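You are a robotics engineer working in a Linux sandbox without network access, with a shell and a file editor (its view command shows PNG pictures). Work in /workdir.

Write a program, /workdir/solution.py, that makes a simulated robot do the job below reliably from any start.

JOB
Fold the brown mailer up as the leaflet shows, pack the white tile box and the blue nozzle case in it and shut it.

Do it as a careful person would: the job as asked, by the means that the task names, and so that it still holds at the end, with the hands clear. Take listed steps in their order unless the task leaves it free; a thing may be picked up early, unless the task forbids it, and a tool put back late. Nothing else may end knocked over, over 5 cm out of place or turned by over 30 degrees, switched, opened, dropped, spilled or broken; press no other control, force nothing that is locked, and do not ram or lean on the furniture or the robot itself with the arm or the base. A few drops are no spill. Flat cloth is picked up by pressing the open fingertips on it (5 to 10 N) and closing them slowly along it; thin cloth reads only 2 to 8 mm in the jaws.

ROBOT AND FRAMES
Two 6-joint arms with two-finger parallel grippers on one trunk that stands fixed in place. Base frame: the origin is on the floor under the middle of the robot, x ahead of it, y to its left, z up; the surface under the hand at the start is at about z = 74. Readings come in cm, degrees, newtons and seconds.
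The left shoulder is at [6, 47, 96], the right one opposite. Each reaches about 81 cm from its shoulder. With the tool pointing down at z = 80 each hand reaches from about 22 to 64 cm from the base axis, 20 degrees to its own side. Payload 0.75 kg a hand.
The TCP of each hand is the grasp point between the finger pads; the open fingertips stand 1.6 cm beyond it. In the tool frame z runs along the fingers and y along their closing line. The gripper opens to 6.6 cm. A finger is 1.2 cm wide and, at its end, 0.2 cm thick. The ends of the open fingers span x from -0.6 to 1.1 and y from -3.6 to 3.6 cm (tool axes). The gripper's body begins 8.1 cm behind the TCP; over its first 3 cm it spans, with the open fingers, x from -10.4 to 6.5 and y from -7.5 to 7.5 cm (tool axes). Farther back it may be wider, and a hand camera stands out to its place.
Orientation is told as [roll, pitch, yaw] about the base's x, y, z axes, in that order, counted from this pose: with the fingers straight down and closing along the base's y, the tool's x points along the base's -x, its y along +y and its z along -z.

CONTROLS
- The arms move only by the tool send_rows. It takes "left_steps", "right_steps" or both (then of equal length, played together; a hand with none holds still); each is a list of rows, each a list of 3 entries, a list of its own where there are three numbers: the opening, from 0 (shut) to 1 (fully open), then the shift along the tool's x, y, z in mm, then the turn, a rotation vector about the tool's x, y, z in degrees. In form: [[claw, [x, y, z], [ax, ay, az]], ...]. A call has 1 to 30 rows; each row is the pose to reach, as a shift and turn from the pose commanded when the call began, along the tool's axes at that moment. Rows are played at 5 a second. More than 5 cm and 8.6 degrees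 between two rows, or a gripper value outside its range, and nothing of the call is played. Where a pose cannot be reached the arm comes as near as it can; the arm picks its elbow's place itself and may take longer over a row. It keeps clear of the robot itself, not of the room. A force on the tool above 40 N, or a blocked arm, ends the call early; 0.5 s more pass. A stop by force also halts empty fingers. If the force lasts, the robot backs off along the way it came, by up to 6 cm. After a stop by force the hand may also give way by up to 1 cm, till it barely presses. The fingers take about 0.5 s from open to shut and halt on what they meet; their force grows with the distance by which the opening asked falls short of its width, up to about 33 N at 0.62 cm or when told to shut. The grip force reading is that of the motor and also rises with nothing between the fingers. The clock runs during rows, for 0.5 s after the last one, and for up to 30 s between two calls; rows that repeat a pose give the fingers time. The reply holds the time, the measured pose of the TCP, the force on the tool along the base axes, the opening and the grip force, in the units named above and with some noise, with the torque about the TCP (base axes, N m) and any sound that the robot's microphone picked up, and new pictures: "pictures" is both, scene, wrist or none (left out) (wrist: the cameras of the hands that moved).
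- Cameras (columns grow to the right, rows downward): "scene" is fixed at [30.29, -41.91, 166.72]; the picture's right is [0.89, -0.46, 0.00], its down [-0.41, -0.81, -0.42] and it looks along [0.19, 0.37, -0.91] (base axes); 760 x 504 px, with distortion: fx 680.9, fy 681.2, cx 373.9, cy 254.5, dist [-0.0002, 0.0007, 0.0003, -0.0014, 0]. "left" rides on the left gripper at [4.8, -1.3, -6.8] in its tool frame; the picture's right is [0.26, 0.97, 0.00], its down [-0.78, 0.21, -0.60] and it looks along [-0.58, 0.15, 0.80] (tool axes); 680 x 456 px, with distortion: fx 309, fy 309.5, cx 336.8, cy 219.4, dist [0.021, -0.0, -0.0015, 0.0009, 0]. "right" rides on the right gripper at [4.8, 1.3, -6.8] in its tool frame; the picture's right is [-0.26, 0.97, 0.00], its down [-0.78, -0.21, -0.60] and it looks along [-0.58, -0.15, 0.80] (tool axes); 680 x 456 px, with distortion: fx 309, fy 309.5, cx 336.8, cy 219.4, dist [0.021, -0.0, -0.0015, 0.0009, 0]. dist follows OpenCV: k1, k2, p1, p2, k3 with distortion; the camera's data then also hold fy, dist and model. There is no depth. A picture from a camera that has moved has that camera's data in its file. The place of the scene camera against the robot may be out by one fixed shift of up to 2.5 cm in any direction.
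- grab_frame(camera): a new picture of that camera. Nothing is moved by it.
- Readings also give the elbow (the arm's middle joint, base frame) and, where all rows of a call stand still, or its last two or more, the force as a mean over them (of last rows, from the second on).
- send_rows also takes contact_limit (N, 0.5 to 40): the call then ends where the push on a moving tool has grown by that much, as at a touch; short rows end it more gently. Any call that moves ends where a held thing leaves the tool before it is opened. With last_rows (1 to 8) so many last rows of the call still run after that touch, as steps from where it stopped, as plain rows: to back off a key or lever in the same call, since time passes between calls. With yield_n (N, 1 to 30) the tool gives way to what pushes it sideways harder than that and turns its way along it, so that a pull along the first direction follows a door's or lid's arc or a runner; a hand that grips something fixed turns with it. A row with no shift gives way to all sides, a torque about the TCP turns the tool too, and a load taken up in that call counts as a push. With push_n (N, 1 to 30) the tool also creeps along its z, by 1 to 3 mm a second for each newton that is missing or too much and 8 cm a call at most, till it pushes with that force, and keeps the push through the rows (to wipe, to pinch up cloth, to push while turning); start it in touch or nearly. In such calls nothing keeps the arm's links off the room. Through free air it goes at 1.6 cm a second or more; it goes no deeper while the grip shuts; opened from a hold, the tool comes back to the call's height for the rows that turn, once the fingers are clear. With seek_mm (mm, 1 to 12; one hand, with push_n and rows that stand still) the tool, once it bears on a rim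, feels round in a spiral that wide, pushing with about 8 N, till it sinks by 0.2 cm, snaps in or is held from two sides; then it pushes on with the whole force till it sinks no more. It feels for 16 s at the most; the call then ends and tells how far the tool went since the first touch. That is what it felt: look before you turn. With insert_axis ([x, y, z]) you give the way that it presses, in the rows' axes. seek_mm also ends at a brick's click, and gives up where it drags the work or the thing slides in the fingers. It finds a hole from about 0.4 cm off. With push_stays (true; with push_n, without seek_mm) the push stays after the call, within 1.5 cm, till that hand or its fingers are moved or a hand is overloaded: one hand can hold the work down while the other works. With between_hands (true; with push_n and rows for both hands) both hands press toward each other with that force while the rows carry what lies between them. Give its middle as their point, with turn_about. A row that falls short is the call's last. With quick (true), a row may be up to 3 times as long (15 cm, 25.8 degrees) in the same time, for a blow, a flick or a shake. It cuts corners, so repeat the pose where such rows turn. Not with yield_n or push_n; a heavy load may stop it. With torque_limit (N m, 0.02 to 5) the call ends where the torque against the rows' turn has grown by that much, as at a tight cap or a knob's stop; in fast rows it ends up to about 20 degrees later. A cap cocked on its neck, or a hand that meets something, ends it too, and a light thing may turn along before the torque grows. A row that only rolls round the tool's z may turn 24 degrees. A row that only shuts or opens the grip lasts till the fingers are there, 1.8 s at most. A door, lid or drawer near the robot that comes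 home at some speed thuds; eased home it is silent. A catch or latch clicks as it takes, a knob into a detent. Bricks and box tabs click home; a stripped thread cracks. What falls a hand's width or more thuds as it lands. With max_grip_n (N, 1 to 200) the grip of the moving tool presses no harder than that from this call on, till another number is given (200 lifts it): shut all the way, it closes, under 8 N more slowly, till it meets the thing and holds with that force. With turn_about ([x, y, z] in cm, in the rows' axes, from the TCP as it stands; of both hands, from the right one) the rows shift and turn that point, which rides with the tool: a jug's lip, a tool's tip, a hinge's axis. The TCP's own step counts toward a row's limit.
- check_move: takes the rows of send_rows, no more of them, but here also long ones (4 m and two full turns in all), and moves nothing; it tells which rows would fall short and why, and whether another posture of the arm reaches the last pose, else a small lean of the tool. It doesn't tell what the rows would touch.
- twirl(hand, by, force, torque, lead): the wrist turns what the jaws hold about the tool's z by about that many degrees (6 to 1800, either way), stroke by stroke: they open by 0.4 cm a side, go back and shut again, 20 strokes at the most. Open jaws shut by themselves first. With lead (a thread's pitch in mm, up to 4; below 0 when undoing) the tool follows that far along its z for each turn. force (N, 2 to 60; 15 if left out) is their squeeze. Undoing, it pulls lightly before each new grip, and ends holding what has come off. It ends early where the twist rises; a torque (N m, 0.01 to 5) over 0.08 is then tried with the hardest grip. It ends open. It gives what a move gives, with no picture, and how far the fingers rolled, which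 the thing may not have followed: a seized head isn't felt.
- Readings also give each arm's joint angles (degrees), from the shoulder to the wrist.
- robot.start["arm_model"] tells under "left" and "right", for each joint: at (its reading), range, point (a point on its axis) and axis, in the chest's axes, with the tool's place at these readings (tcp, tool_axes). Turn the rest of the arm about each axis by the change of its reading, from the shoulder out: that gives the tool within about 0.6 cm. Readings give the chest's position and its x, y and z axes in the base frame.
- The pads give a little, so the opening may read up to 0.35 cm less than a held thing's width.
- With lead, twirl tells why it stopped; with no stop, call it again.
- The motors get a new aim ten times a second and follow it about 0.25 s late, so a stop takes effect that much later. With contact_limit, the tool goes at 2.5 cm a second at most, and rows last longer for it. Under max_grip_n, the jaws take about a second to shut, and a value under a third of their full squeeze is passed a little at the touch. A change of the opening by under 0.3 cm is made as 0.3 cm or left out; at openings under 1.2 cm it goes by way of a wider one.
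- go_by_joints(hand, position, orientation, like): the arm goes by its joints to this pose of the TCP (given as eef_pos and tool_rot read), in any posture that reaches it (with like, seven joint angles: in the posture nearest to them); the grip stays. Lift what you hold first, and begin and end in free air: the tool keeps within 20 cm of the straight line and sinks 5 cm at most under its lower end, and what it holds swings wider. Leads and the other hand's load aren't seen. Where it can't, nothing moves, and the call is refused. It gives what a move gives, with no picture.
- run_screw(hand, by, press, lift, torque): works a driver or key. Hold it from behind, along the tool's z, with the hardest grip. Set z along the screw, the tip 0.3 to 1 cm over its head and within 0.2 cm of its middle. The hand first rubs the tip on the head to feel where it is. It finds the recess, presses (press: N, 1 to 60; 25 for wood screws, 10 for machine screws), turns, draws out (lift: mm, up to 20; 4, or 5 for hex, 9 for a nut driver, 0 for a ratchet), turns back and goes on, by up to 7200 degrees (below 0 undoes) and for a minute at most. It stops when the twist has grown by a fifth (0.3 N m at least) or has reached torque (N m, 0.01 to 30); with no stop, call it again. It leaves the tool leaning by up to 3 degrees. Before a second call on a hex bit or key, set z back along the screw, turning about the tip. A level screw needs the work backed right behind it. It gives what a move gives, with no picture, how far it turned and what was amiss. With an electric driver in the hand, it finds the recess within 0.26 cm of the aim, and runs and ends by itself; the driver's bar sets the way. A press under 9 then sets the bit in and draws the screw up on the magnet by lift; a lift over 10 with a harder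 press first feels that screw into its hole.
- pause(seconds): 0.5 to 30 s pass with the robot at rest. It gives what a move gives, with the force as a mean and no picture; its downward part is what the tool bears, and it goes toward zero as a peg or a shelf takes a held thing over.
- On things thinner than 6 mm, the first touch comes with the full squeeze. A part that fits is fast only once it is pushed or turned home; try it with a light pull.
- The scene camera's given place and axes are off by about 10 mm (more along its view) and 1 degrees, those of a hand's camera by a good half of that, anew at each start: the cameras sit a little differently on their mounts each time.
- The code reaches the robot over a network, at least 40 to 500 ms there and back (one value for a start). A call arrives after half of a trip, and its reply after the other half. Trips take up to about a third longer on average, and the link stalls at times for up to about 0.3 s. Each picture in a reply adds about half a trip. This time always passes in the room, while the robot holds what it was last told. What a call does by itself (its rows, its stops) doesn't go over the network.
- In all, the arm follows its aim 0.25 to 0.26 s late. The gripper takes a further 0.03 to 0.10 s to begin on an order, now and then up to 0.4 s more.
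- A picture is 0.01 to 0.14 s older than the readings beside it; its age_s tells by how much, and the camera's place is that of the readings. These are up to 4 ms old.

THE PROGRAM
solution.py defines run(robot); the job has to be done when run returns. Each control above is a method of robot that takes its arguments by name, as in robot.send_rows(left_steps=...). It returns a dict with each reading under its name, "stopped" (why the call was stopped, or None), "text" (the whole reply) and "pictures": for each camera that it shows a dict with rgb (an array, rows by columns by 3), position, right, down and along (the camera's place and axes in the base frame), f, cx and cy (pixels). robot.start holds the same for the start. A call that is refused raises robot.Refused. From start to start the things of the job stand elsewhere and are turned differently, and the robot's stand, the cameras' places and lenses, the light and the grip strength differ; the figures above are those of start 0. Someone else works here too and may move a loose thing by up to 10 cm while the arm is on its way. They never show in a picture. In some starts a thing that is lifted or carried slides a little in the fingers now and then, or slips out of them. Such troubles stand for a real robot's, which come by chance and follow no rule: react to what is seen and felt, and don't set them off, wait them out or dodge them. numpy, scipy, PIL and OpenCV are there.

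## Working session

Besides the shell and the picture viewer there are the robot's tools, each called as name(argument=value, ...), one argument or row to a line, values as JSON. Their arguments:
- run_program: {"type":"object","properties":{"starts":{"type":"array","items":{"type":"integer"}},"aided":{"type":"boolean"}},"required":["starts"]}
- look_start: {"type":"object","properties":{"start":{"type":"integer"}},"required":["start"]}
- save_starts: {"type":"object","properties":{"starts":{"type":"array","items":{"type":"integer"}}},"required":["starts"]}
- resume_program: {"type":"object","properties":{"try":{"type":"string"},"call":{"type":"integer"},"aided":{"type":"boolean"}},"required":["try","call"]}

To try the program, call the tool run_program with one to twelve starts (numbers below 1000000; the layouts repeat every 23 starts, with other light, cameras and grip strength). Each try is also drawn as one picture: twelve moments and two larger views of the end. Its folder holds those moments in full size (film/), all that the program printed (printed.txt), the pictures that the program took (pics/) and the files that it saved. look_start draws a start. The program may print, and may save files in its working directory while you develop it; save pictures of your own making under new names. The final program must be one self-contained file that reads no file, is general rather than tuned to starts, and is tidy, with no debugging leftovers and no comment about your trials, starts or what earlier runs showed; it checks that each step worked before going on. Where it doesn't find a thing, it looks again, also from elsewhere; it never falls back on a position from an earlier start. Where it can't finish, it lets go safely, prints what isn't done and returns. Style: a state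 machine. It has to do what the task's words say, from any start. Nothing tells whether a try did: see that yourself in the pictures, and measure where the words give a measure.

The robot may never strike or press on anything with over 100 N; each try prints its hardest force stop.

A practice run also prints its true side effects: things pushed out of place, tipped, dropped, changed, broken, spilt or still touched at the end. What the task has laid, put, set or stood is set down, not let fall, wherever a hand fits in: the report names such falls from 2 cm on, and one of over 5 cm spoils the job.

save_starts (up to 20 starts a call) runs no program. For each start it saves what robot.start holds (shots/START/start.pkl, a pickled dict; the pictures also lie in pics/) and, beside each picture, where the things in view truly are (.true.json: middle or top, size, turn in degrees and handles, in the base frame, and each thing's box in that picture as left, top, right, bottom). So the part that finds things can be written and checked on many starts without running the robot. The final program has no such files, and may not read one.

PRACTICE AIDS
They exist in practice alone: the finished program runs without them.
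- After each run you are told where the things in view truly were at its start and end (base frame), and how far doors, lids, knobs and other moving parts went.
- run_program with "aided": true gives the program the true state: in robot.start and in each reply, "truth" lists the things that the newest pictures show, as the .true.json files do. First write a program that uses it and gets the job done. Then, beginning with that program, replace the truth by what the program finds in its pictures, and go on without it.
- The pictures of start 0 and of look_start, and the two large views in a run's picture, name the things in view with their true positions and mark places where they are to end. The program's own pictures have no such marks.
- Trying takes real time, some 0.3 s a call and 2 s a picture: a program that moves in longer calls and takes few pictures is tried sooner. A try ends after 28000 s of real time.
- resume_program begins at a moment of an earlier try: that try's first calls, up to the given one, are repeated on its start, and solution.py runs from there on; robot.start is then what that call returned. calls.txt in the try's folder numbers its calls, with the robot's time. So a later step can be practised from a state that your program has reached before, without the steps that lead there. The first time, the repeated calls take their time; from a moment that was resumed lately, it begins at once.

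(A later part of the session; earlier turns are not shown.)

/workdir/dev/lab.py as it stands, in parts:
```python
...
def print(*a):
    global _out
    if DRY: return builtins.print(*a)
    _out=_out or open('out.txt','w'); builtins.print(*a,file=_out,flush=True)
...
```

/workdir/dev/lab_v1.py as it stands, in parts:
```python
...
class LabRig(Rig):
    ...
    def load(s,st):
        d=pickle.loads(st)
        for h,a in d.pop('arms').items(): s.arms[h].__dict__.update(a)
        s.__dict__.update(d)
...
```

```bash
cd /workdir; for d in runs/058_*; do echo $d; grep '^TROUBLE\|!!' $d/out.txt | grep -v "click\|sprung open" | cut -c1-200 | head -8; done
```

```text
runs/058_start0
runs/058_start1
runs/058_start12
  !! 484 ['stopped in row 2 (left hand): the force on the tool passed its limit at 50 N (the readings are from after the stop); the commanded pose is now the measured one']
TROUBLE a move was cut short (stopped in row 2 (left hand): the force on the tool passed its limit at 50 N (the readings are from after the stop); the commanded pose is now the measured one) at ['<lam
  !! 488 ['stopped in row 5 (right hand): the force on the tool passed its limit at 40 N (the readings are from after the stop); the commanded pose is now the measured one']
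  !! 505 ['stopped in row 4 (right hand): the force on the tool passed its limit at 40 N (the readings are from after the stop); the commanded pose is now the measured one']
TROUBLE a move was cut short (stopped in row 4 (right hand): the force on the tool passed its limit at 40 N (the readings are from after the stop); the commanded pose is now the measured one) at ['<la
  !! 528 ['stopped in row 7 (right hand): the force on the tool passed its limit at 40 N (the readings are from after the stop); the commanded pose is now the measured one']
TROUBLE a move was cut short (stopped in row 7 (right hand): the force on the tool passed its limit at 40 N (the readings are from after the stop); the commanded pose is now the measured one) at ['<la
  !! 544 ['stopped in row 2 (left hand): the force on the tool passed its limit at 40 N (the readings are from after the stop); the commanded pose is now the measured one']
runs/058_start15
TROUBLE a pose is out of the left arm's reach at ['pick:258', 'pull_nearer:248', 'slide:236', 'travel:260', 'require:25']
TROUBLE the fingers have not got far enough onto the wing at ['<lambda>:57', 'raise_back:345', 'require:25']
TROUBLE the fingers have not got far enough onto the wing at ['<lambda>:57', 'raise_back:345', 'require:25']
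TROUBLE the fingers have not got far enough onto the wing at ['<lambda>:57', 'raise_back:345', 'require:25']
TROUBLE the fingers have not got far enough onto the wing at ['<lambda>:57', 'raise_back:345', 'require:25']
  !! 411 ["left hand out of reach, approached as far as the arm can: row 6 (row 6: the arm can't take that pose from this posture; short by 0.7 cm and 0.0 degrees)"]
TROUBLE a move was cut short (out of reach) at ['pick:258', 'pull_nearer:248', 'slide:237', 'go:287', 'play:311']
  !! 600 ['stopped in row 2 (left hand): the force on the tool passed its limit at 40 N (the readings are from after the stop); the commanded pose is now the measured one']
runs/058_start16
  !! 484 ['stopped in row 2 (left hand): the force on the tool passed its limit at 40 N (the readings are from after the stop); the commanded pose is now the measured one']
TROUBLE a move was cut short (stopped in row 2 (left hand): the force on the tool passed its limit at 40 N (the readings are from after the stop); the commanded pose is now the measured one) at ['<lam
  !! 509 ['stopped in row 3 (left hand): the force on the tool passed its limit at 40 N (the readings are from after the stop); the commanded pose is now the measured one']
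TROUBLE a move was cut short (stopped in row 3 (left hand): the force on the tool passed its limit at 40 N (the readings are from after the stop); the commanded pose is now the measured one) at ['<lam
  !! 535 ['stopped in row 2 (left hand): the force on the tool passed its limit at 51 N (the readings are from after the stop); the commanded pose is now the measured one']
TROUBLE a move was cut short (stopped in row 2 (left hand): the force on the tool passed its limit at 51 N (the readings are from after the stop); the commanded pose is now the measured one) at ['<lam
  !! 562 ['stopped in row 2 (left hand): the force on the tool passed its limit at 48 N (the readings are from after the stop); the commanded pose is now the measured one']
TROUBLE a move was cut short (stopped in row 2 (left hand): the force on the tool passed its limit at 48 N (the readings are from after the stop); the commanded pose is now the measured one) at ['<lam
runs/058_start17
runs/058_start18
runs/058_start2
  !! 246 ['stopped in row 4 (left hand): the arm was blocked; the commanded pose is now the measured one']
TROUBLE a move was cut short (stopped in row 4 (left hand): the arm was blocked; the commanded pose is now the measured one) at ['<lambda>:61', 'square_back:532', 'go:287', 'play:311']
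  !! 519 ['stopped in row 2 (left hand): the force on the tool passed its limit at 40 N (the readings are from after the stop); the commanded pose is now the measured one']
TROUBLE a move was cut short (stopped in row 2 (left hand): the force on the tool passed its limit at 40 N (the readings are from after the stop); the commanded pose is now the measured one) at ['<lam
  !! 545 ['stopped in row 2 (left hand): the force on the tool passed its limit at 47 N (the readings are from after the stop); the commanded pose is now the measured one']
TROUBLE a move was cut short (stopped in row 2 (left hand): the force on the tool passed its limit at 47 N (the readings are from after the stop); the commanded pose is now the measured one) at ['<lam
  !! 571 ['stopped in row 2 (left hand): the force on the tool passed its limit at 52 N (the readings are from after the stop); the commanded pose is now the measured one']
TROUBLE a move was cut short (stopped in row 2 (left hand): the force on the tool passed its limit at 52 N (the readings are from after the stop); the commanded pose is now the measured one) at ['<lam
runs/058_start21
  !! 159 ['stopped in row 1 (right hand): the force on the tool passed its limit at 40 N (the readings are from after the stop); the commanded pose is now the measured one']
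TROUBLE a move was cut short (stopped in row 1 (right hand): the force on the tool passed its limit at 40 N (the readings are from after the stop); the commanded pose is now the measured one) at ['<la
runs/058_start6
  !! 512 ['stopped in row 2 (left hand): the force on the tool passed its limit at 47 N (the readings are from after the stop); the commanded pose is now the measured one']
TROUBLE a move was cut short (stopped in row 2 (left hand): the force on the tool passed its limit at 47 N (the readings are from after the stop); the commanded pose is now the measured one) at ['<lam
  !! 530 ['stopped in row 2 (left hand): the force on the tool passed its limit at 40 N (the readings are from after the stop); the commanded pose is now the measured one']
TROUBLE a move was cut short (stopped in row 2 (left hand): the force on the tool passed its limit at 40 N (the readings are from after the stop); the commanded pose is now the measured one) at ['<lam
  !! 548 ['stopped in row 2 (left hand): the force on the tool passed its limit at 40 N (the readings are from after the stop); the commanded pose is now the measured one']
TROUBLE a move was cut short (stopped in row 2 (left hand): the force on the tool passed its limit at 40 N (the readings are from after the stop); the commanded pose is now the measured one) at ['<lam
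  !! 566 ['stopped in row 2 (left hand): the force on the tool passed its limit at 40 N (the readings are from after the stop); the commanded pose is now the measured one']
TROUBLE a move was cut short (stopped in row 2 (left hand): the force on the tool passed its limit at 40 N (the readings are from after the stop); the commanded pose is now the measured one) at ['<lam
runs/058_start7
  !! 298 ['stopped in row 4 (left hand): the arm was blocked; the commanded pose is now the measured one']
TROUBLE a move was cut short (stopped in row 4 (left hand): the arm was blocked; the commanded pose is now the measured one) at ['<lambda>:61', 'square_back:532', 'go:287', 'play:311']
runs/058_start9
  !! 481 ['stopped in row 2 (left hand): the force on the tool passed its limit at 40 N (the readings are from after the stop); the commanded pose is now the measured one']
TROUBLE a move was cut short (stopped in row 2 (left hand): the force on the tool passed its limit at 40 N (the readings are from after the stop); the commanded pose is now the measured one) at ['<lam
  !! 499 ['stopped in row 2 (left hand): the force on the tool passed its limit at 40 N (the readings are from after the stop); the commanded pose is now the measured one']
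TROUBLE a move was cut short (stopped in row 2 (left hand): the force on the tool passed its limit at 40 N (the readings are from after the stop); the commanded pose is now the measured one) at ['<lam
  !! 517 ['stopped in row 2 (left hand): the force on the tool passed its limit at 40 N (the readings are from after the stop); the commanded pose is now the measured one']
TROUBLE a move was cut short (stopped in row 2 (left hand): the force on the tool passed its limit at 40 N (the readings are from after the stop); the commanded pose is now the measured one) at ['<lam
  !! 543 ['stopped in row 2 (left hand): the force on the tool passed its limit at 45 N (the readings are from after the stop); the commanded pose is now the measured one']
TROUBLE a move was cut short (stopped in row 2 (left hand): the force on the tool passed its limit at 45 N (the readings are from after the stop); the commanded pose is now the measured one) at ['<lam
```

```bash
cd /workdir; cat > /tmp/sag.py <<'E'
import re,glob,numpy as np
np.set_printoptions(precision=2,suppress=True,linewidth=200)
for d in sorted(glob.glob('runs/058_*')+glob.glob('runs/057_*')):
    o={}
    for l in open(d+'/out.txt'):
        m=re.match(r' #\d+ \d+s (\w+):(\d+)',l)
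        if not m: continue
        if m.group(1) in('survey','refine_calibration','inspect','stand_back'):
            for h,dd in re.findall(r'\|([lr])\[[^\]]*\] d\[([^\]]*)\]',l):
                o.setdefault((h,m.group(1)),[]).append([float(x) for x in dd.split()])
    print(d,' '.join(f"{h}:"+'/'.join(f"{np.mean(o.get((h,k),[[9,9,9]]),0)[2]:+.2f}" for k in('stand_back','survey','refine_calibration','inspect')) for h in 'lr'))
E
python3 /tmp/sag.py
```

```text
runs/057_start0 l:+0.12/-0.10/+0.16/+0.02 r:+0.20/+0.05/-0.11/+0.48
runs/057_start1 l:+0.17/-0.08/-0.46/-0.81 r:+0.32/+0.12/+0.16/+0.30
runs/057_start10 l:+0.23/+0.02/-0.21/-0.45 r:+0.20/+0.07/-0.53/+0.55
runs/057_start13 l:+0.13/+0.03/+0.10/-0.05 r:+0.15/+0.13/+0.16/+0.02
runs/057_start14 l:+0.23/+0.10/-0.17/-0.37 r:+0.13/+0.02/+0.14/+0.00
runs/057_start15 l:+0.04/-1.03/-0.19/-0.13 r:+0.16/+0.08/-0.26/+0.29
runs/057_start2 l:+0.25/-0.05/+0.25/+0.13 r:+0.22/+0.05/-0.00/+0.52
runs/057_start20 l:+0.14/+0.08/+0.03/-0.15 r:+0.19/+0.02/-0.30/+0.19
runs/057_start21 l:+0.13/-1.10/+0.21/+0.10 r:+0.02/+0.02/+0.07/+0.40
runs/057_start7 l:+0.15/+0.07/+0.16/-0.07 r:+0.10/+0.08/-0.03/+0.57
runs/057_start8 l:+0.22/+0.03/+0.11/+0.10 r:+0.18/+0.08/+0.16/-0.10
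runs/057_start9 l:+0.15/-0.05/-0.01/-0.12 r:+0.30/+0.13/+0.08/+0.63
runs/058_start0 l:+0.17/-0.05/+0.08/-0.02 r:+0.12/+0.02/-0.05/-0.20
runs/058_start1 l:+0.26/-0.10/+0.10/-0.02 r:+0.34/+0.10/+0.25/+0.10
runs/058_start12 l:+0.10/-0.00/+0.17/+0.09 r:+0.13/+0.03/-0.09/-0.11
runs/058_start15 l:-0.11/-1.02/-0.51/-0.38 r:+0.17/+0.10/+0.03/-0.05
runs/058_start16 l:+0.23/+0.08/+0.29/+0.12 r:+0.20/-0.05/+0.01/-0.11
runs/058_start17 l:+0.19/+0.08/+0.03/-0.04 r:+0.20/-0.02/+0.12/-0.03
runs/058_start18 l:+0.25/-0.10/+0.19/+0.12 r:+0.05/+0.18/-0.04/-0.16
runs/058_start2 l:+0.17/-0.05/+0.24/-0.03 r:+0.15/+0.03/+0.00/-0.03
runs/058_start21 l:-0.01/-1.15/-0.36/-0.27 r:+0.04/+0.02/-0.04/+0.11
runs/058_start6 l:+0.41/+0.02/+0.13/+0.01 r:+0.21/+0.05/+0.09/+0.01
runs/058_start7 l:+0.15/+0.05/+0.14/-0.09 r:+0.13/+0.03/+0.10/-0.02
runs/058_start9 l:+0.20/-0.10/+0.17/+0.08 r:+0.18/+0.10/+0.04/-0.00
```

```bash
cd /workdir; head -c 1500 runs/058_start15/calls.txt; ls runs/058_start15 | head -50 | tr '\n' ' '
```

```text
1 2.9 s send_rows
2 3.1 s grab_frame
3 7.0 s send_rows
4 7.2 s grab_frame
5 9.4 s send_rows
6 9.6 s grab_frame
7 12.6 s send_rows
8 12.8 s grab_frame
9 15.0 s send_rows
10 15.2 s grab_frame
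11 17.8 s send_rows
12 18.0 s grab_frame
13 23.7 s send_rows
14 24.0 s grab_frame
15 24.4 s grab_frame
16 27.9 s send_rows
17 30.0 s send_rows
18 30.3 s grab_frame
19 32.5 s send_rows
20 32.7 s grab_frame
21 35.7 s send_rows
22 35.9 s grab_frame
23 38.3 s send_rows
24 38.5 s grab_frame
25 40.8 s send_rows
26 41.0 s grab_frame
27 46.7 s send_rows
28 47.0 s grab_frame
29 47.4 s grab_frame
30 51.0 s send_rows
31 52.9 s grab_frame
32 54.9 s send_rows
33 55.1 s grab_frame
34 59.4 s send_rows
35 65.8 s send_rows
36 67.5 s send_rows
37 70.3 s send_rows
38 70.5 s grab_frame
39 72.5 s send_rows
40 73.7 s send_rows
41 75.0 s send_rows
42 76.1 s send_rows
43 77.1 s send_rows
44 77.4 s grab_frame
45 80.7 s send_rows
46 80.9 s grab_frame
47 83.0 s send_rows
48 83.2 s grab_frame
49 84.9 s send_rows
50 86.2 s send_rows
51 87.3 s send_rows
52 88.5 s send_rows
53 88.7 s grab_frame
54 90.7 s send_rows
55 93.8 s send_rows
56 97.1 s send_rows
57 97.3 s grab_frame
58 98.4 s send_rows
59 99.5 s send_rows
60 100.8 s send_rows
61 102.0 s send_rows
62 102.9 s send_rows
63 104.6 s send_rows
64 107.0 s send_rows
65 109.0 s send_rows
66 110.9 s send_rows
67 111.1 s grab_frame
68 112.1 s grab_frame
69 112.9 s grab_frame
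70 113.5 s grab_frame
71 118.2 s send_rows
72 118.5 s grab_frame
73 120.6 s send_rows
74 127.5 s secalls.txt ck_0_SURVEY.pkl ck_114_FRONT.pkl ck_142_BACK.pkl ck_162_BACK.pkl ck_187_BACK.pkl ck_215_BACK.pkl ck_240_BACK.pkl ck_273_RIGHT_EARS.pkl ck_289_LEFT_EARS.pkl ck_310_LEFT_SIDE.pkl ck_333_SQUARE.pkl ck_33_CLEAR.pkl ck_357_RIGHT_SIDE.pkl ck_391_SEAT.pkl ck_408_PACK_TILES.pkl ck_419_PACK_TILES.pkl ck_42_CLEAR.pkl ck_451_PACK_NOZZLES.pkl ck_481_RIGHT_WING.pkl ck_507_LEFT_WING.pkl ck_535_TUCK.pkl ck_555_SHUT.pkl ck_590_SHUT.pkl ck_608_SHUT.pkl ck_634_SHUT.pkl ck_659_DONE.pkl ck_69_CENTRE.pkl ck_89_CALIBRATE.pkl film film.png out.txt pics printed.txt records.pkl solution.py 
```

```bash
cd /workdir; for d in runs/058_*; do echo "$d $(grep -m1 '^ #1 ' $d/out.txt | cut -c1-170)"; done; ls shots | head -30 | tr '\n' ' '; python3 - <<'E'
import pickle,glob
for n in (0,1,2,6,7,9,12,15,16,17,18,21):
    try: s=pickle.load(open(f'shots/{n}/start.pkl','rb'))
    except Exception as e: print(n,e); continue
    print(n,s['left_eef_pos'],s['left_tool_rot'],s['left_joint angles'],s['right_eef_pos'],s['right_tool_rot'],s['chest position'])
E
```

```text
runs/058_start0  #1 2s stand_back:135<survey:106 |l[-7.2 31.9 26.3] d[-0.2 -0.1  0.3] F[ 7 -3  4] w6.59 |r[ -7.2 -32.1  26.2] d[-0.2 -0.1  0.2] F[7 3 4] w6.59 
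runs/058_start1  #1 2s stand_back:135<survey:106 |l[-7.  32.1 26.2] d[-0.   0.1  0.2] F[ 8 -3  5] w6.6 |r[ -7.  -31.9  26.5] d[-0.   0.1  0.5] F[6 3 3] w6.6 
runs/058_start12  #1 3s stand_back:135<survey:106 |l[-7.2 32.1 26.2] d[-0.2  0.1  0.2] F[ 8 -3  4] w6.6 |r[ -7.3 -32.1  26.1] d[-0.3 -0.1  0.1] F[8 3 2] w6.6 
runs/058_start15  #1 3s stand_back:135<survey:106 |l[-7.3 32.4 25.8] d[-0.3  0.4 -0.2] F[ 8 -4  2] w6.59 |r[ -7.1 -32.1  26.3] d[-0.1 -0.1  0.3] F[8 5 2] w6.59 
runs/058_start16  #1 3s stand_back:135<survey:106 |l[-7.2 32.  26.3] d[-0.2  0.   0.3] F[ 6 -3  2] w6.59 |r[ -7.1 -32.   26.2] d[-0.1 -0.   0.2] F[7 4 3] w6.59 
runs/058_start17  #1 3s stand_back:135<survey:106 |l[-7.2 32.  26.2] d[-0.2  0.   0.2] F[ 7 -4  3] w6.6 |r[ -7.1 -32.   26.2] d[-0.1  0.   0.2] F[7 4 4] w6.6 
runs/058_start18  #1 3s stand_back:135<survey:106 |l[-6.9 32.2 26.2] d[0.1 0.2 0.2] F[ 7 -3  4] w6.6 |r[ -7.  -32.2  26.1] d[-0.  -0.2  0.1] F[6 3 3] w6.6 
runs/058_start2  #1 3s stand_back:135<survey:106 |l[-7.2 32.1 26.3] d[-0.2  0.1  0.3] F[ 7 -3  5] w6.6 |r[ -7.1 -32.   26.2] d[-0.1 -0.   0.2] F[6 3 3] w6.6 
runs/058_start21  #1 3s stand_back:135<survey:106 |l[-7.1 32.2 25.9] d[-0.1  0.2 -0.1] F[ 8 -4  1] w6.6 |r[ -7.1 -32.1  25.8] d[-0.1 -0.1 -0.2] F[0 0 4] w6.6 
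runs/058_start6  #1 2s stand_back:135<survey:106 |l[-7.2 32.2 26.5] d[-0.2  0.2  0.5] F[ 6 -4  3] w6.61 |r[ -7.2 -31.8  26.3] d[-0.2  0.2  0.3] F[7 3 3] w6.61 
runs/058_start7  #1 2s stand_back:135<survey:106 |l[-7.3 32.1 26.2] d[-0.3  0.1  0.2] F[ 7 -3  4] w6.6 |r[ -7.2 -32.   26.1] d[-0.2 -0.   0.1] F[9 5 4] w6.6 
runs/058_start9  #1 3s stand_back:135<survey:106 |l[-7.3 32.  26.2] d[-0.3  0.   0.2] F[ 7 -4  4] w6.6 |r[ -7.1 -32.2  26.3] d[-0.1 -0.2  0.3] F[6 3 4] w6.6 
0 1 10 11 12 13 14 15 16 17 18 19 2 20 21 22 3 4 5 6 7 8 9 0 [28.66, 3.07, 107.11] [1.0, 0.5, -0.3] [62.7, 32.7, 0.0, 39.7, 0.0, 108.7, 62.4] [36.39, -39.7, 99.88] [-0.3, 0.8, 0.1] [0.02, -0.02, 96.0]
1 [32.31, 14.17, 100.4] [0.7, 0.6, -0.2] [51.3, 13.1, 0.0, 83.7, 0.1, 84.2, 51.0] [32.53, -13.64, 106.1] [-0.8, 0.5, 0.2] [0.01, 0.0, 96.01]
2 [28.78, -1.4, 103.58] [1.0, 0.5, -0.3] [64.8, 49.1, 0.0, 16.4, 0.1, 115.6, 64.5] [39.63, -38.25, 102.7] [-0.2, 0.7, 0.1] [0.01, 0.01, 96.0]
6 [40.04, 11.48, 96.64] [0.8, 0.7, -0.3] [46.2, 28.8, 0.0, 66.5, 0.0, 85.7, 45.9] [35.31, -22.31, 103.58] [-0.5, 0.6, 0.0] [0.01, -0.01, 96.0]
7 [28.72, 2.61, 106.25] [0.9, 0.5, -0.3] [62.9, 33.2, 0.0, 40.5, 0.1, 107.3, 62.6] [41.38, -26.34, 103.67] [-0.5, 0.8, 0.1] [-0.0, 0.01, 95.99]
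9 [35.16, 1.66, 101.97] [0.8, 0.6, -0.4] [57.2, 46.4, 0.0, 25.1, 0.2, 109.6, 56.8] [43.3, -34.12, 104.26] [-0.2, 0.7, 0.2] [0.0, 0.01, 95.99]
12 [28.8, -0.77, 100.1] [1.0, 0.5, -0.3] [64.5, 39.5, 0.0, 41.4, 0.0, 100.2, 64.2] [40.03, -40.47, 103.36] [-0.1, 0.8, 0.0] [0.01, 0.01, 96.0]
15 [36.92, 65.58, 96.72] [-0.8, 1.4, 0.1] [-31.0, 3.9, 0.0, 103.2, 0.0, 74.5, -31.0] [35.31, -28.04, 96.73] [-0.4, 0.5, 0.2] [0.02, 0.01, 96.01]
16 [35.22, 0.16, 98.0] [0.7, 0.5, -0.4] [58.0, 47.5, 0.0, 30.7, 0.1, 102.7, 57.6] [41.43, -39.22, 107.38] [-0.3, 0.7, -0.2] [0.01, -0.0, 96.0]
17 [35.19, 22.41, 99.67] [0.5, 0.7, -0.2] [40.1, 5.8, 0.0, 94.9, 0.1, 80.1, 39.9] [28.15, -5.78, 94.49] [-0.8, 0.5, 0.3] [-0.02, 0.01, 95.99]
18 [28.8, 0.73, 105.96] [0.9, 0.4, -0.3] [63.7, 40.7, 0.0, 27.6, 0.0, 112.8, 63.4] [29.12, -34.88, 103.62] [-0.3, 0.6, 0.1] [-0.0, -0.0, 96.01]
21 [40.02, 58.14, 93.13] [-0.5, 1.8, 0.0] [-18.1, 5.9, 0.0, 107.9, -0.1, 68.0, -18.1] [26.86, -35.72, 105.29] [-0.2, 0.6, 0.1] [-0.0, 0.01, 95.99]
```

```bash
cd /workdir; for s in 2 7 9; do echo start $s; awk '/^== SQUARE/{n++} /^== RIGHT_SIDE/{exit} n>=1' runs/058_start$s/out.txt | grep -v withdraw | cut -c1-250 | sed 's/lP=[0-9?]* //; s/lI=[0-9?]* //; s/lO=[0-9?]* //' | head -17; done
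```

```text
start 2
== SQUARE #216 377s 21:30 rBE=63 rFE=91 F=90 B=60 L=-48? lW=17?
 #217 380s take_wing:308<square_back:526 |l[10.7 14.5 10.7] d[-0.1 -0.1  0.1] F[3 0 4] w3.85 |err[1.1 0.1] 0 rBE=63 rFE=91 F=90 B=60 L=-48? lW=17
 #218 382s take_wing:309<square_back:526 |l[11.1  8.7  6.9] d[-0.1 -0.2  0.1] F[-8  4  5] w1.47 |err[1.1 0.1] 0 rBE=63 rFE=91 F=90 B=60 L=-48 lW=17
 #219 384s pinch:142<take_wing:310 |l[11.2  8.7  6.9] d[-0.  -0.2 -0. ] F[ 3  0 -1] w0.2 |err[1.  0.1] 0 rBE=63 rFE=91 F=90 B=61 L=-48 lW=22
 #220 385s square_back:527 |r[-4.6 -5.2  3.4] d[ 0.4 -0.7 -0.5] F[ 1  0 20] w0.2 |err[1.  0.1] 0 rBE=63 rFE=91 F=90 B=61 L=-48 lW=22
 #221 386s square_back:532 |l[10.2  8.7  7.6] d[-0.2 -0.   0. ] F[12 -5 -9] w0.2 |r[-4.6 -5.2  3.4] d[ 0.4 -0.7 -0.5] F[-4 -1 20] w0.2 |err[1.  0.1] 0 rBE=63 rFE=91 F=90 B=69 L=-49 lW=22
 #222 388s square_back:532 |l[9.8 8.7 7.8] d[-0.2  0.   0.1] F[13 -4 -8] w0.2 |r[-4.6 -5.2  3.4] d[ 0.4 -0.6 -0.5] F[-6 -3 20] w0.2 |err[1.1 0.1] 0 rBE=63 rFE=91 F=90 B=72 L=-52 lW=22
 #223 389s square_back:532 |l[9.4 8.9 8.1] d[0.  0.2 0.2] F[14 -4 -7] w0.2 |r[-4.6 -5.2  3.4] d[ 0.4 -0.6 -0.5] F[-7 -3 22] w0.2 |err[ 1.1 -0. ] -1 tilt1 rBE=63 rFE=91 F=91 B=72 L=-53 lW=22
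 #224 390s square_back:532 |l[9.  9.2 8.2] d[0.2 0.5 0.2] F[17 -2 -7] w0.2 |r[-4.7 -5.2  3.4] d[ 0.3 -0.6 -0.5] F[-9 -5 22] w0.2 |err[ 1.3 -0.1] -2 tilt2 rBE=63 rFE=91 F=91 B=73 L=-53 lW=22
 #225 392s square_back:532 |l[8.6 9.5 8.3] d[0.4 0.8 0.2] F[16 -2 -6] w0.2 |r[-4.7 -5.2  3.3] d[ 0.3 -0.6 -0.5] F[-5  1 22] w0.2 |err[ 1.4 -0.2] -3 tilt2 rBE=63 rFE=91 F=91 B=74 L=-53 lW=22
 #226 393s square_back:532 |l[8.3 9.7 8.4] d[0.6 1.  0.2] F[18 -3 -6] w0.2 |r[-4.7 -5.1  3.4] d[ 0.3 -0.6 -0.5] F[-8  0 23] w0.2 |err[ 1.5 -0.3] -4 tilt2 rBE=63 rFE=91 F=91 B=74 L=-52 lW=22
 #227 394s square_back:532 |l[8.1 9.8 8.3] d[0.4 1.1 0.2] F[17  1 -3] w0.2 |r[-4.7 -5.1  3.4] d[ 0.3 -0.5 -0.5] F[-11  -1  23] w0.22 |err[ 1.6 -0.3] -4 tilt1 rBE=63 rFE=91 F=91 B=74 L=-51 lW=22
 #228 396s square_back:532 |l[ 7.7 10.   8.2] d[-0.   1.3  0.1] F[19  4  0] w0.2 |r[-4.6 -5.2  3.4] d[ 0.4 -0.6 -0.5] F[-17  -3  23] w0.24 |err[ 1.7 -0.3] -5 rBE=63 rFE=91 F=91 B=75 L=-48 lW=22
 #229 399s square_back:534 |l[6.9 8.6 9.6] d[-0.1 -0.1  0.3] F[ 9 -4 -8] w2.71 |r[-4.6 -5.3  3.3] d[ 0.4 -0.7 -0.5] F[-3 -3 20] w0.2 |err[ 1.2 -0. ] -2 tilt3 rBE=63 rFE=91 F=91 B=75 L=-40 lW=20
 #230 400s square_back:535 |l[ 4.8 14.3 10.9] d[-0.1 -0.1  0.4] F[  7  -4 -10] w2.68 |r[-4.5 -5.3  3.3] d[ 0.4 -0.7 -0.5] F[-5 -5 13] w0.2 |err[ 1. -0.] -1 tilt1 rBE=63 rFE=91 F=91 B=74 L=-40? lW=17
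 #231 404s inspect:131<square_back:537 |l[ 2.8 14.2 19.2] d[-0.1  0.1  0.2] F[ 1  0 -7] w6.6 |err[ 1. -0.] -1 tilt1 rBE=63 rFE=91 F=90 B=74 L=-40? lW=17
LOOK #233 p62 inspect:132<square_back:537 l err[1. 0.] 0 tilt1 mis[0, 0] F=91/90 B=75/74 L=-43 lW=16/17 rFE=85/91! rBE=66/63 (0.4s)
start 7
== SQUARE #268 402s 21:31 rBE=61 F=90 L=-45? rFE=90 B=59 lW=16?
 #269 405s take_wing:308<square_back:526 |l[10.7 14.6 10.6] d[-0.2 -0.1  0.1] F[ 3 -1  4] w3.94 |err[ 0.6 -0.2] -0 rBE=61 F=90 L=-45? rFE=90 B=59 lW=16
 #270 407s take_wing:309<square_back:526 |l[11.1  8.6  6.9] d[-0.2 -0.3  0.1] F[-10   6   5] w1.36 |err[ 0.6 -0.2] -0 rBE=61 F=90 L=-45 rFE=90 B=59 lW=16
 #271 408s pinch:142<take_wing:310 |l[11.1  8.6  6.9] d[-0.2 -0.3 -0.1] F[-4  2 -1] w0.2 |err[ 0.5 -0.2] -0 rBE=61 F=90 L=-45 rFE=90 B=60 lW=21
 #272 409s square_back:527 |r[-4.7 -4.9  3.5] d[ 0.2 -0.4 -0.3] F[-3 -2 18] w0.2 |err[ 0.5 -0.2] -0 rBE=61 F=90 L=-45 rFE=90 B=60 lW=21
 #273 410s square_back:532 |l[10.3  8.6  7.4] d[-0.1  0.   0. ] F[12 -4 -8] w0.2 |r[-4.7 -4.9  3.5] d[ 0.2 -0.4 -0.3] F[-1  4 19] w0.2 |err[ 0.5 -0.2] -0 rBE=61 F=90 L=-47 rFE=90 B=66 lW=22
 #274 412s square_back:532 |l[9.8 8.6 7.7] d[-0.1 -0.   0.1] F[14 -4 -7] w0.2 |r[-4.7 -4.9  3.5] d[ 0.2 -0.3 -0.3] F[-1  5 20] w0.2 |err[ 0.5 -0.2] -0 rBE=61 F=90 L=-52 rFE=90 B=71 lW=22
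 #275 413s square_back:532 |l[9.3 8.8 8. ] d[0.1 0.2 0.2] F[16 -5 -7] w0.2 |r[-4.7 -4.9  3.5] d[ 0.2 -0.3 -0.3] F[-5 -1 20] w0.2 |err[ 0.6 -0.2] -1 tilt1 rBE=61 F=91 L=-52 rFE=90 B=72 lW=22
 #276 414s square_back:532 |l[8.9 9.  8.1] d[0.3 0.4 0.1] F[15 -4 -7] w0.2 |r[-4.7 -4.9  3.5] d[ 0.2 -0.3 -0.3] F[-5  0 21] w0.2 |err[ 0.7 -0.3] -2 tilt1 rBE=61 F=91 L=-52 rFE=90 B=72 lW=22
 #277 415s square_back:532 |l[8.3 9.4 8.2] d[0.3 0.8 0.2] F[14  0 -7] w0.2 |r[-4.8 -4.9  3.5] d[ 0.1 -0.3 -0.3] F[-6  0 23] w0.2 |err[ 0.9 -0.4] -3 tilt2 rBE=61 F=91 L=-52 rFE=90 B=73 lW=22
 #278 416s square_back:532 |l[8.1 9.6 8.3] d[0.5 0.9 0.3] F[17  0 -6] w0.2 |r[-4.8 -4.9  3.5] d[ 0.1 -0.3 -0.3] F[-9 -3 20] w0.2 |err[ 1.  -0.5] -4 tilt2 rBE=61 F=91 L=-52 rFE=90 B=74 lW=22
 #279 418s square_back:532 |l[7.8 9.7 8.2] d[0.3 1.1 0.2] F[18  1 -4] w0.2 |r[-4.8 -4.9  3.5] d[ 0.1 -0.3 -0.3] F[-7  4 22] w0.24 |err[ 1.1 -0.5] -5 tilt1 rBE=61 F=91 L=-50 rFE=90 B=74 lW=22
 #280 419s square_back:532 |l[7.5 9.8 8.1] d[-0.1  1.2  0.1] F[17  5  0] w0.2 |r[-4.7 -5.1  3.5] d[ 0.2 -0.5 -0.3] F[-13   0  22] w0.27 |err[ 1.2 -0.5] -6 rBE=61 F=91 L=-48 rFE=90 B=74 lW=21
 #281 422s square_back:534 |l[6.9 8.5 9.5] d[-0.1 -0.1  0.3] F[ 8 -4 -9] w2.62 |r[-4.7 -5.1  3.4] d[ 0.2 -0.5 -0.4] F[-3 -2 20] w0.2 |err[ 0.7 -0.2] -3 tilt3 rBE=61 F=91 L=-38 rFE=90 B=74 lW=18
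 #282 423s square_back:535 |l[ 4.8 14.3 10.8] d[-0.1 -0.2  0.4] F[ 7 -4 -9] w2.58 |r[-4.6 -5.1  3.5] d[ 0.3 -0.5 -0.4] F[-1 -3 15] w0.2 |err[ 0.7 -0.2] -3 tilt1 rBE=61 F=91 L=-38? rFE=90 B=74 lW=16
 #283 426s inspect:131<square_back:537 |l[ 2.7 13.9 19.4] d[-0.2 -0.   0.2] F[-1  1 -7] w6.6 |err[ 0.5 -0.1] -2 tilt1 rBE=61 F=90 L=-38? rFE=90 B=74 lW=16
LOOK #285 p78 inspect:132<square_back:537 l err[ 0.5 -0.1] -0 tilt1 mis[0, 0] F=90/90 B=74/74 L=-39 lW=16/16 rFE=90/90 rBE=66/61 (0.4s)
start 9
== SQUARE #213 412s 21:31 rBE=65 F=89 rFE=92 B=61 L=-46? lW=17?
 #214 416s take_wing:308<square_back:526 |l[10.4 14.5 11.2] d[-0.1  0.   0.1] F[ 2 -1  4] w3.97 |err[-0.3  0.3] 0 rBE=65 F=89 rFE=92 B=61 L=-46? lW=17
 #215 418s take_wing:309<square_back:526 |l[10.8  8.8  7.3] d[-0.2 -0.1  0.3] F[-8  6  5] w1.28 |err[-0.3  0.3] 0 rBE=65 F=89 rFE=92 B=62 L=-46 lW=19
 #216 420s pinch:142<take_wing:310 |l[10.8  8.8  7.3] d[-0.2 -0.   0.1] F[-5  3  0] w0.21 |err[-0.3  0.3] 1 rBE=65 F=89 rFE=92 B=62 L=-47 lW=26
 #217 421s square_back:527 |r[-4.7 -5.1  3.4] d[ 0.2 -0.4 -0.4] F[-1  2 17] w0.2 |err[-0.3  0.3] 1 rBE=65 F=89 rFE=92 B=62 L=-47 lW=26
 #218 422s square_back:532 |l[9.9 8.8 7.9] d[-0.3 -0.   0.1] F[11 -6 -9] w0.2 |r[-4.7 -5.1  3.4] d[ 0.2 -0.4 -0.4] F[-5 -2 15] w0.2 |err[-0.3  0.3] 0 rBE=65 F=89 rFE=92 B=70 L=-51 lW=26
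 #219 424s square_back:532 |l[9.5 8.8 8. ] d[-0.4 -0.   0.1] F[10 -4 -9] w0.2 |r[-4.7 -5.1  3.4] d[ 0.2 -0.4 -0.4] F[-3  3 18] w0.2 |err[-0.3  0.3] 0 rBE=65 F=89 rFE=92 B=74 L=-54 lW=26
 #220 425s square_back:532 |l[9.  9.1 8.1] d[-0.2  0.2  0. ] F[ 8 -1 -6] w0.2 |r[-4.7 -5.1  3.4] d[ 0.2 -0.4 -0.4] F[-3  3 18] w0.21 |err[-0.1  0.2] -1 rBE=65 F=90 rFE=92 B=74 L=-53 lW=26
 #221 427s square_back:532 |l[8.7 9.2 8.3] d[0.1 0.4 0.1] F[13 -4 -6] w0.2 |r[-4.7 -5.1  3.4] d[ 0.2 -0.4 -0.4] F[-8 -3 20] w0.22 |err[0.  0.1] -2 tilt1 rBE=65 F=91 rFE=92 B=74 L=-53 lW=26
 #222 428s square_back:532 |l[8.2 9.5 8.4] d[0.2 0.6 0.1] F[15 -2 -7] w0.2 |r[-4.8 -5.2  3.4] d[ 0.1 -0.5 -0.4] F[-3  3 20] w0.22 |err[0.1 0.1] -3 tilt1 rBE=65 F=91 rFE=92 B=74 L=-52 lW=26
 #223 430s square_back:532 |l[8.  9.6 8.3] d[0.4 0.8 0.1] F[16 -1 -5] w0.2 |r[-4.8 -5.2  3.4] d[ 0.1 -0.5 -0.5] F[-5  4 20] w0.23 |err[ 0.2 -0. ] -4 tilt1 rBE=65 F=91 rFE=92 B=75 L=-52 lW=26
 #224 431s square_back:532 |l[7.6 9.7 8.3] d[0.1 0.9 0. ] F[18  2 -5] w0.21 |r[-4.8 -5.2  3.4] d[ 0.1 -0.5 -0.5] F[-16  -6  21] w0.26 |err[ 0.3 -0. ] -5 rBE=65 F=91 rFE=92 B=75 L=-49 lW=26
 #225 433s square_back:532 |l[7.4 9.8 8.3] d[-0.2  0.9  0.1] F[18  4 -2] w0.22 |r[-4.7 -5.3  3.4] d[ 0.2 -0.6 -0.5] F[-13   1  23] w0.28 |err[ 0.4 -0. ] -5 rBE=65 F=91 rFE=92 B=75 L=-47 lW=26
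 #226 436s square_back:534 |l[6.6 8.8 9.6] d[-0.2 -0.1  0.2] F[  9  -5 -11] w2.62 |r[-4.7 -5.4  3.3] d[ 0.2 -0.7 -0.5] F[-1 -1 19] w0.22 |err[-0.1  0.3] -3 tilt2 rBE=65 F=91 rFE=92 B=76 L=-39 lW=19
 #227 437s square_back:535 |l[ 4.5 14.1 11.1] d[-0.1 -0.2  0.2] F[  7  -5 -10] w2.61 |r[-4.6 -5.4  3.3] d[ 0.3 -0.7 -0.5] F[-1 -1 10] w0.21 |err[-0.3  0.4] -1 tilt2 rBE=65 F=91 rFE=92 B=76 L=-39? lW=17
 #228 441s inspect:131<square_back:537 |l[ 2.6 13.9 19.4] d[-0.3 -0.   0.2] F[ 2 -2 -7] w6.6 |err[-0.4  0.5] 0 tilt1 rBE=65 F=90 rFE=92 B=76 L=-39? lW=17
LOOK #230 p59 inspect:132<square_back:537 l err[-0.3  0.3] 1 tilt1 mis[0, 0] F=91/90 B=76/76 L=-42 lW=16/17 lP=90/79! lI=90/100! rFE=81/92! rBE=72/65! (0.5s)
```

```bash
cd /workdir; grep -n 'press_base:149<raise_back\|raise_back:34[34]' runs/058_start21/out.txt runs/057_start1/out.txt | cut -c1-220 | head; grep -A6 '!! 159' runs/058_start21/out.txt | cut -c1-220; for d in runs/058_*; do grep -m1 'press_base:149<raise_back' $d/out.txt | cut -c1-110; done
```

```text
runs/058_start21/out.txt:144: #157 292s press_base:149<raise_back:340 |r[-2.7  1.5  0.4] d[0.  0.  0.1] F[-4 -3 20] w0.0 |err[0.3 0.2] 0 F=69 B=2 lW=5
runs/058_start21/out.txt:145: #158 294s raise_back:343 |l[15.4  9.8  1.2] d[1.6 1.8 0. ] F[ 0  6 11] w2.74 |err[0.3 0.3] 0 F=69 B=2 lW=8
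runs/058_start21/out.txt:147: #159 296s pinch:142<raise_back:344 |l[15.3  9.5  1.4] d[1.6 1.5 0.2] F[ 2 -1  4] w0.39 |err[0.4 0.3] 1 F=69 lW=29
runs/058_start21/out.txt:148:TROUBLE a move was cut short (stopped in row 1 (right hand): the force on the tool passed its limit at 40 N (the readings are from after the stop); the commanded pose is now the measured one)
runs/058_start21/out.txt:171: #182 345s press_base:149<raise_back:340 |r[-3.1  1.2  0.3] d[-0.4 -0.3  0.1] F[-4 -9 22] w0.0 |err[0.3 0.1] 1 F=68 lW=14
runs/058_start21/out.txt:172: #183 347s raise_back:343 |l[14.8  9.5  1.2] d[ 1.   1.6 -0.1] F[7 3 6] w2.53 |err[0.3 0.1] 1 F=68 lW=14
runs/058_start21/out.txt:173: #184 349s pinch:142<raise_back:344 |l[14.6  9.1  1.3] d[0.8 1.1 0.1] F[8 1 6] w0.28 |err[0.3 0.1] 1 F=68 lW=32
runs/057_start1/out.txt:172: #185 268s press_base:149<raise_back:340 |r[-2.5  1.1  0.4] d[ 0.2 -0.4  0.1] F[-2 -6 19] w0.0 |err[0.7 0. ] 0 lW=3 F=66
runs/057_start1/out.txt:173: #186 269s raise_back:343 |l[15.7 10.6  1.2] d[ 1.9  2.6 -0.1] F[ 3  7 12] w2.59 |err[0.7 0. ] 0 lW=6 B=2 F=66
runs/057_start1/out.txt:175: #187 270s pinch:142<raise_back:344 |l[15.5  9.9  1.4] d[1.7 2.  0.2] F[-7  3  7] w0.38 |err[0.8 0.1] 1 lW=27 F=66
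  !! 159 ['stopped in row 1 (right hand): the force on the tool passed its limit at 40 N (the readings are from after the stop); the commanded pose is now the measured one']
 #159 296s pinch:142<raise_back:344 |l[15.3  9.5  1.4] d[1.6 1.5 0.2] F[ 2 -1  4] w0.39 |err[0.4 0.3] 1 F=69 lW=29
TROUBLE a move was cut short (stopped in row 1 (right hand): the force on the tool passed its limit at 40 N (the readings are from after the stop); the commanded pose is now the measured one) at ['<lambda>:57', 'raise_ba
Could not fold the back wall up: a move was cut short (stopped in row 1 (right hand): the force on the tool passed its limit at 40 N (the readings are from after the stop); the commanded pose is now the measured one).
 #160 297s withdraw:203<let_go:94 |l[15.2  9.9  0.9] d[-0.1  0.4 -0.5] F[3 0 4] w1.36 |err[0.4 0.3] 1 F=69 lW=14
 #161 300s withdraw:204<let_go:94 |l[14.9 14.6 11.7] d[-0.1  0.5 -0.3] F[ 2  0 -7] w1.36 |err[0.5 0.3] 0 F=69 lW=11
 #162 302s withdraw:203<let_go:94 |r[-2.6  1.6  0.5] d[ 0.  0. -0.] F[5 5 2] w0.99 |err[0.6 0.2] 0 F=69 lW=11
 #130 219s press_base:149<raise_back:340 |r[-2.7  1.4  0.4] d[-0.  -0.1  0.1] F[ 3  4 20] w0.0 |err[-0.3 -0. ]
 #161 228s press_base:149<raise_back:340 |r[-2.8  1.6  0.4] d[-0.1  0.1  0.1] F[-4 -6 23] w0.0 |err[ 0.7 -0.1]
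 #136 198s press_base:149<raise_back:340 |r[-2.9  1.4  0.3] d[-0.2 -0.1  0. ] F[ 1  0 18] w0.0 |err[-0.5  0.4]
 #152 254s press_base:149<raise_back:340 |r[-2.8  1.4  0.3] d[-0.1 -0.1  0.1] F[-1 -3 20] w0.0 |err[0.5 0.1] 0
 #131 206s press_base:149<raise_back:340 |r[-2.6  1.5  0.4] d[0.1 0.  0.1] F[ 2  4 18] w0.0 |err[0. 0.] 0 lW=9
 #150 237s press_base:149<raise_back:340 |r[-2.8  1.3  0.4] d[-0.1 -0.2  0.1] F[-1 -2 22] w0.0 |err[0.1 0.2] -
 #130 211s press_base:149<raise_back:340 |r[-2.9  1.3  0.3] d[-0.2 -0.2  0. ] F[ 1  0 22] w0.0 |err[ 0.1 -0. ]
 #135 224s press_base:149<raise_back:340 |r[-2.9  1.3  0.3] d[-0.2 -0.2  0.1] F[-2 -2 24] w0.0 |err[1.1 0.1] 0
 #157 292s press_base:149<raise_back:340 |r[-2.7  1.5  0.4] d[0.  0.  0.1] F[-4 -3 20] w0.0 |err[0.3 0.2] 0 F=
 #154 212s press_base:149<raise_back:340 |r[-2.6  1.6  0.4] d[0.1 0.1 0.1] F[-1 -2 17] w0.0 |err[-0.1  0.2] -0
 #183 255s press_base:149<raise_back:340 |r[-2.9  1.   0.3] d[-0.2 -0.5  0.1] F[-4 -8 20] w0.0 |err[ 0.5 -0.2]
 #127 238s press_base:149<raise_back:340 |r[-3.1  1.4  0.4] d[-0.4 -0.1  0.1] F[-3 -6 20] w0.0 |err[-0.2  0.3]
```

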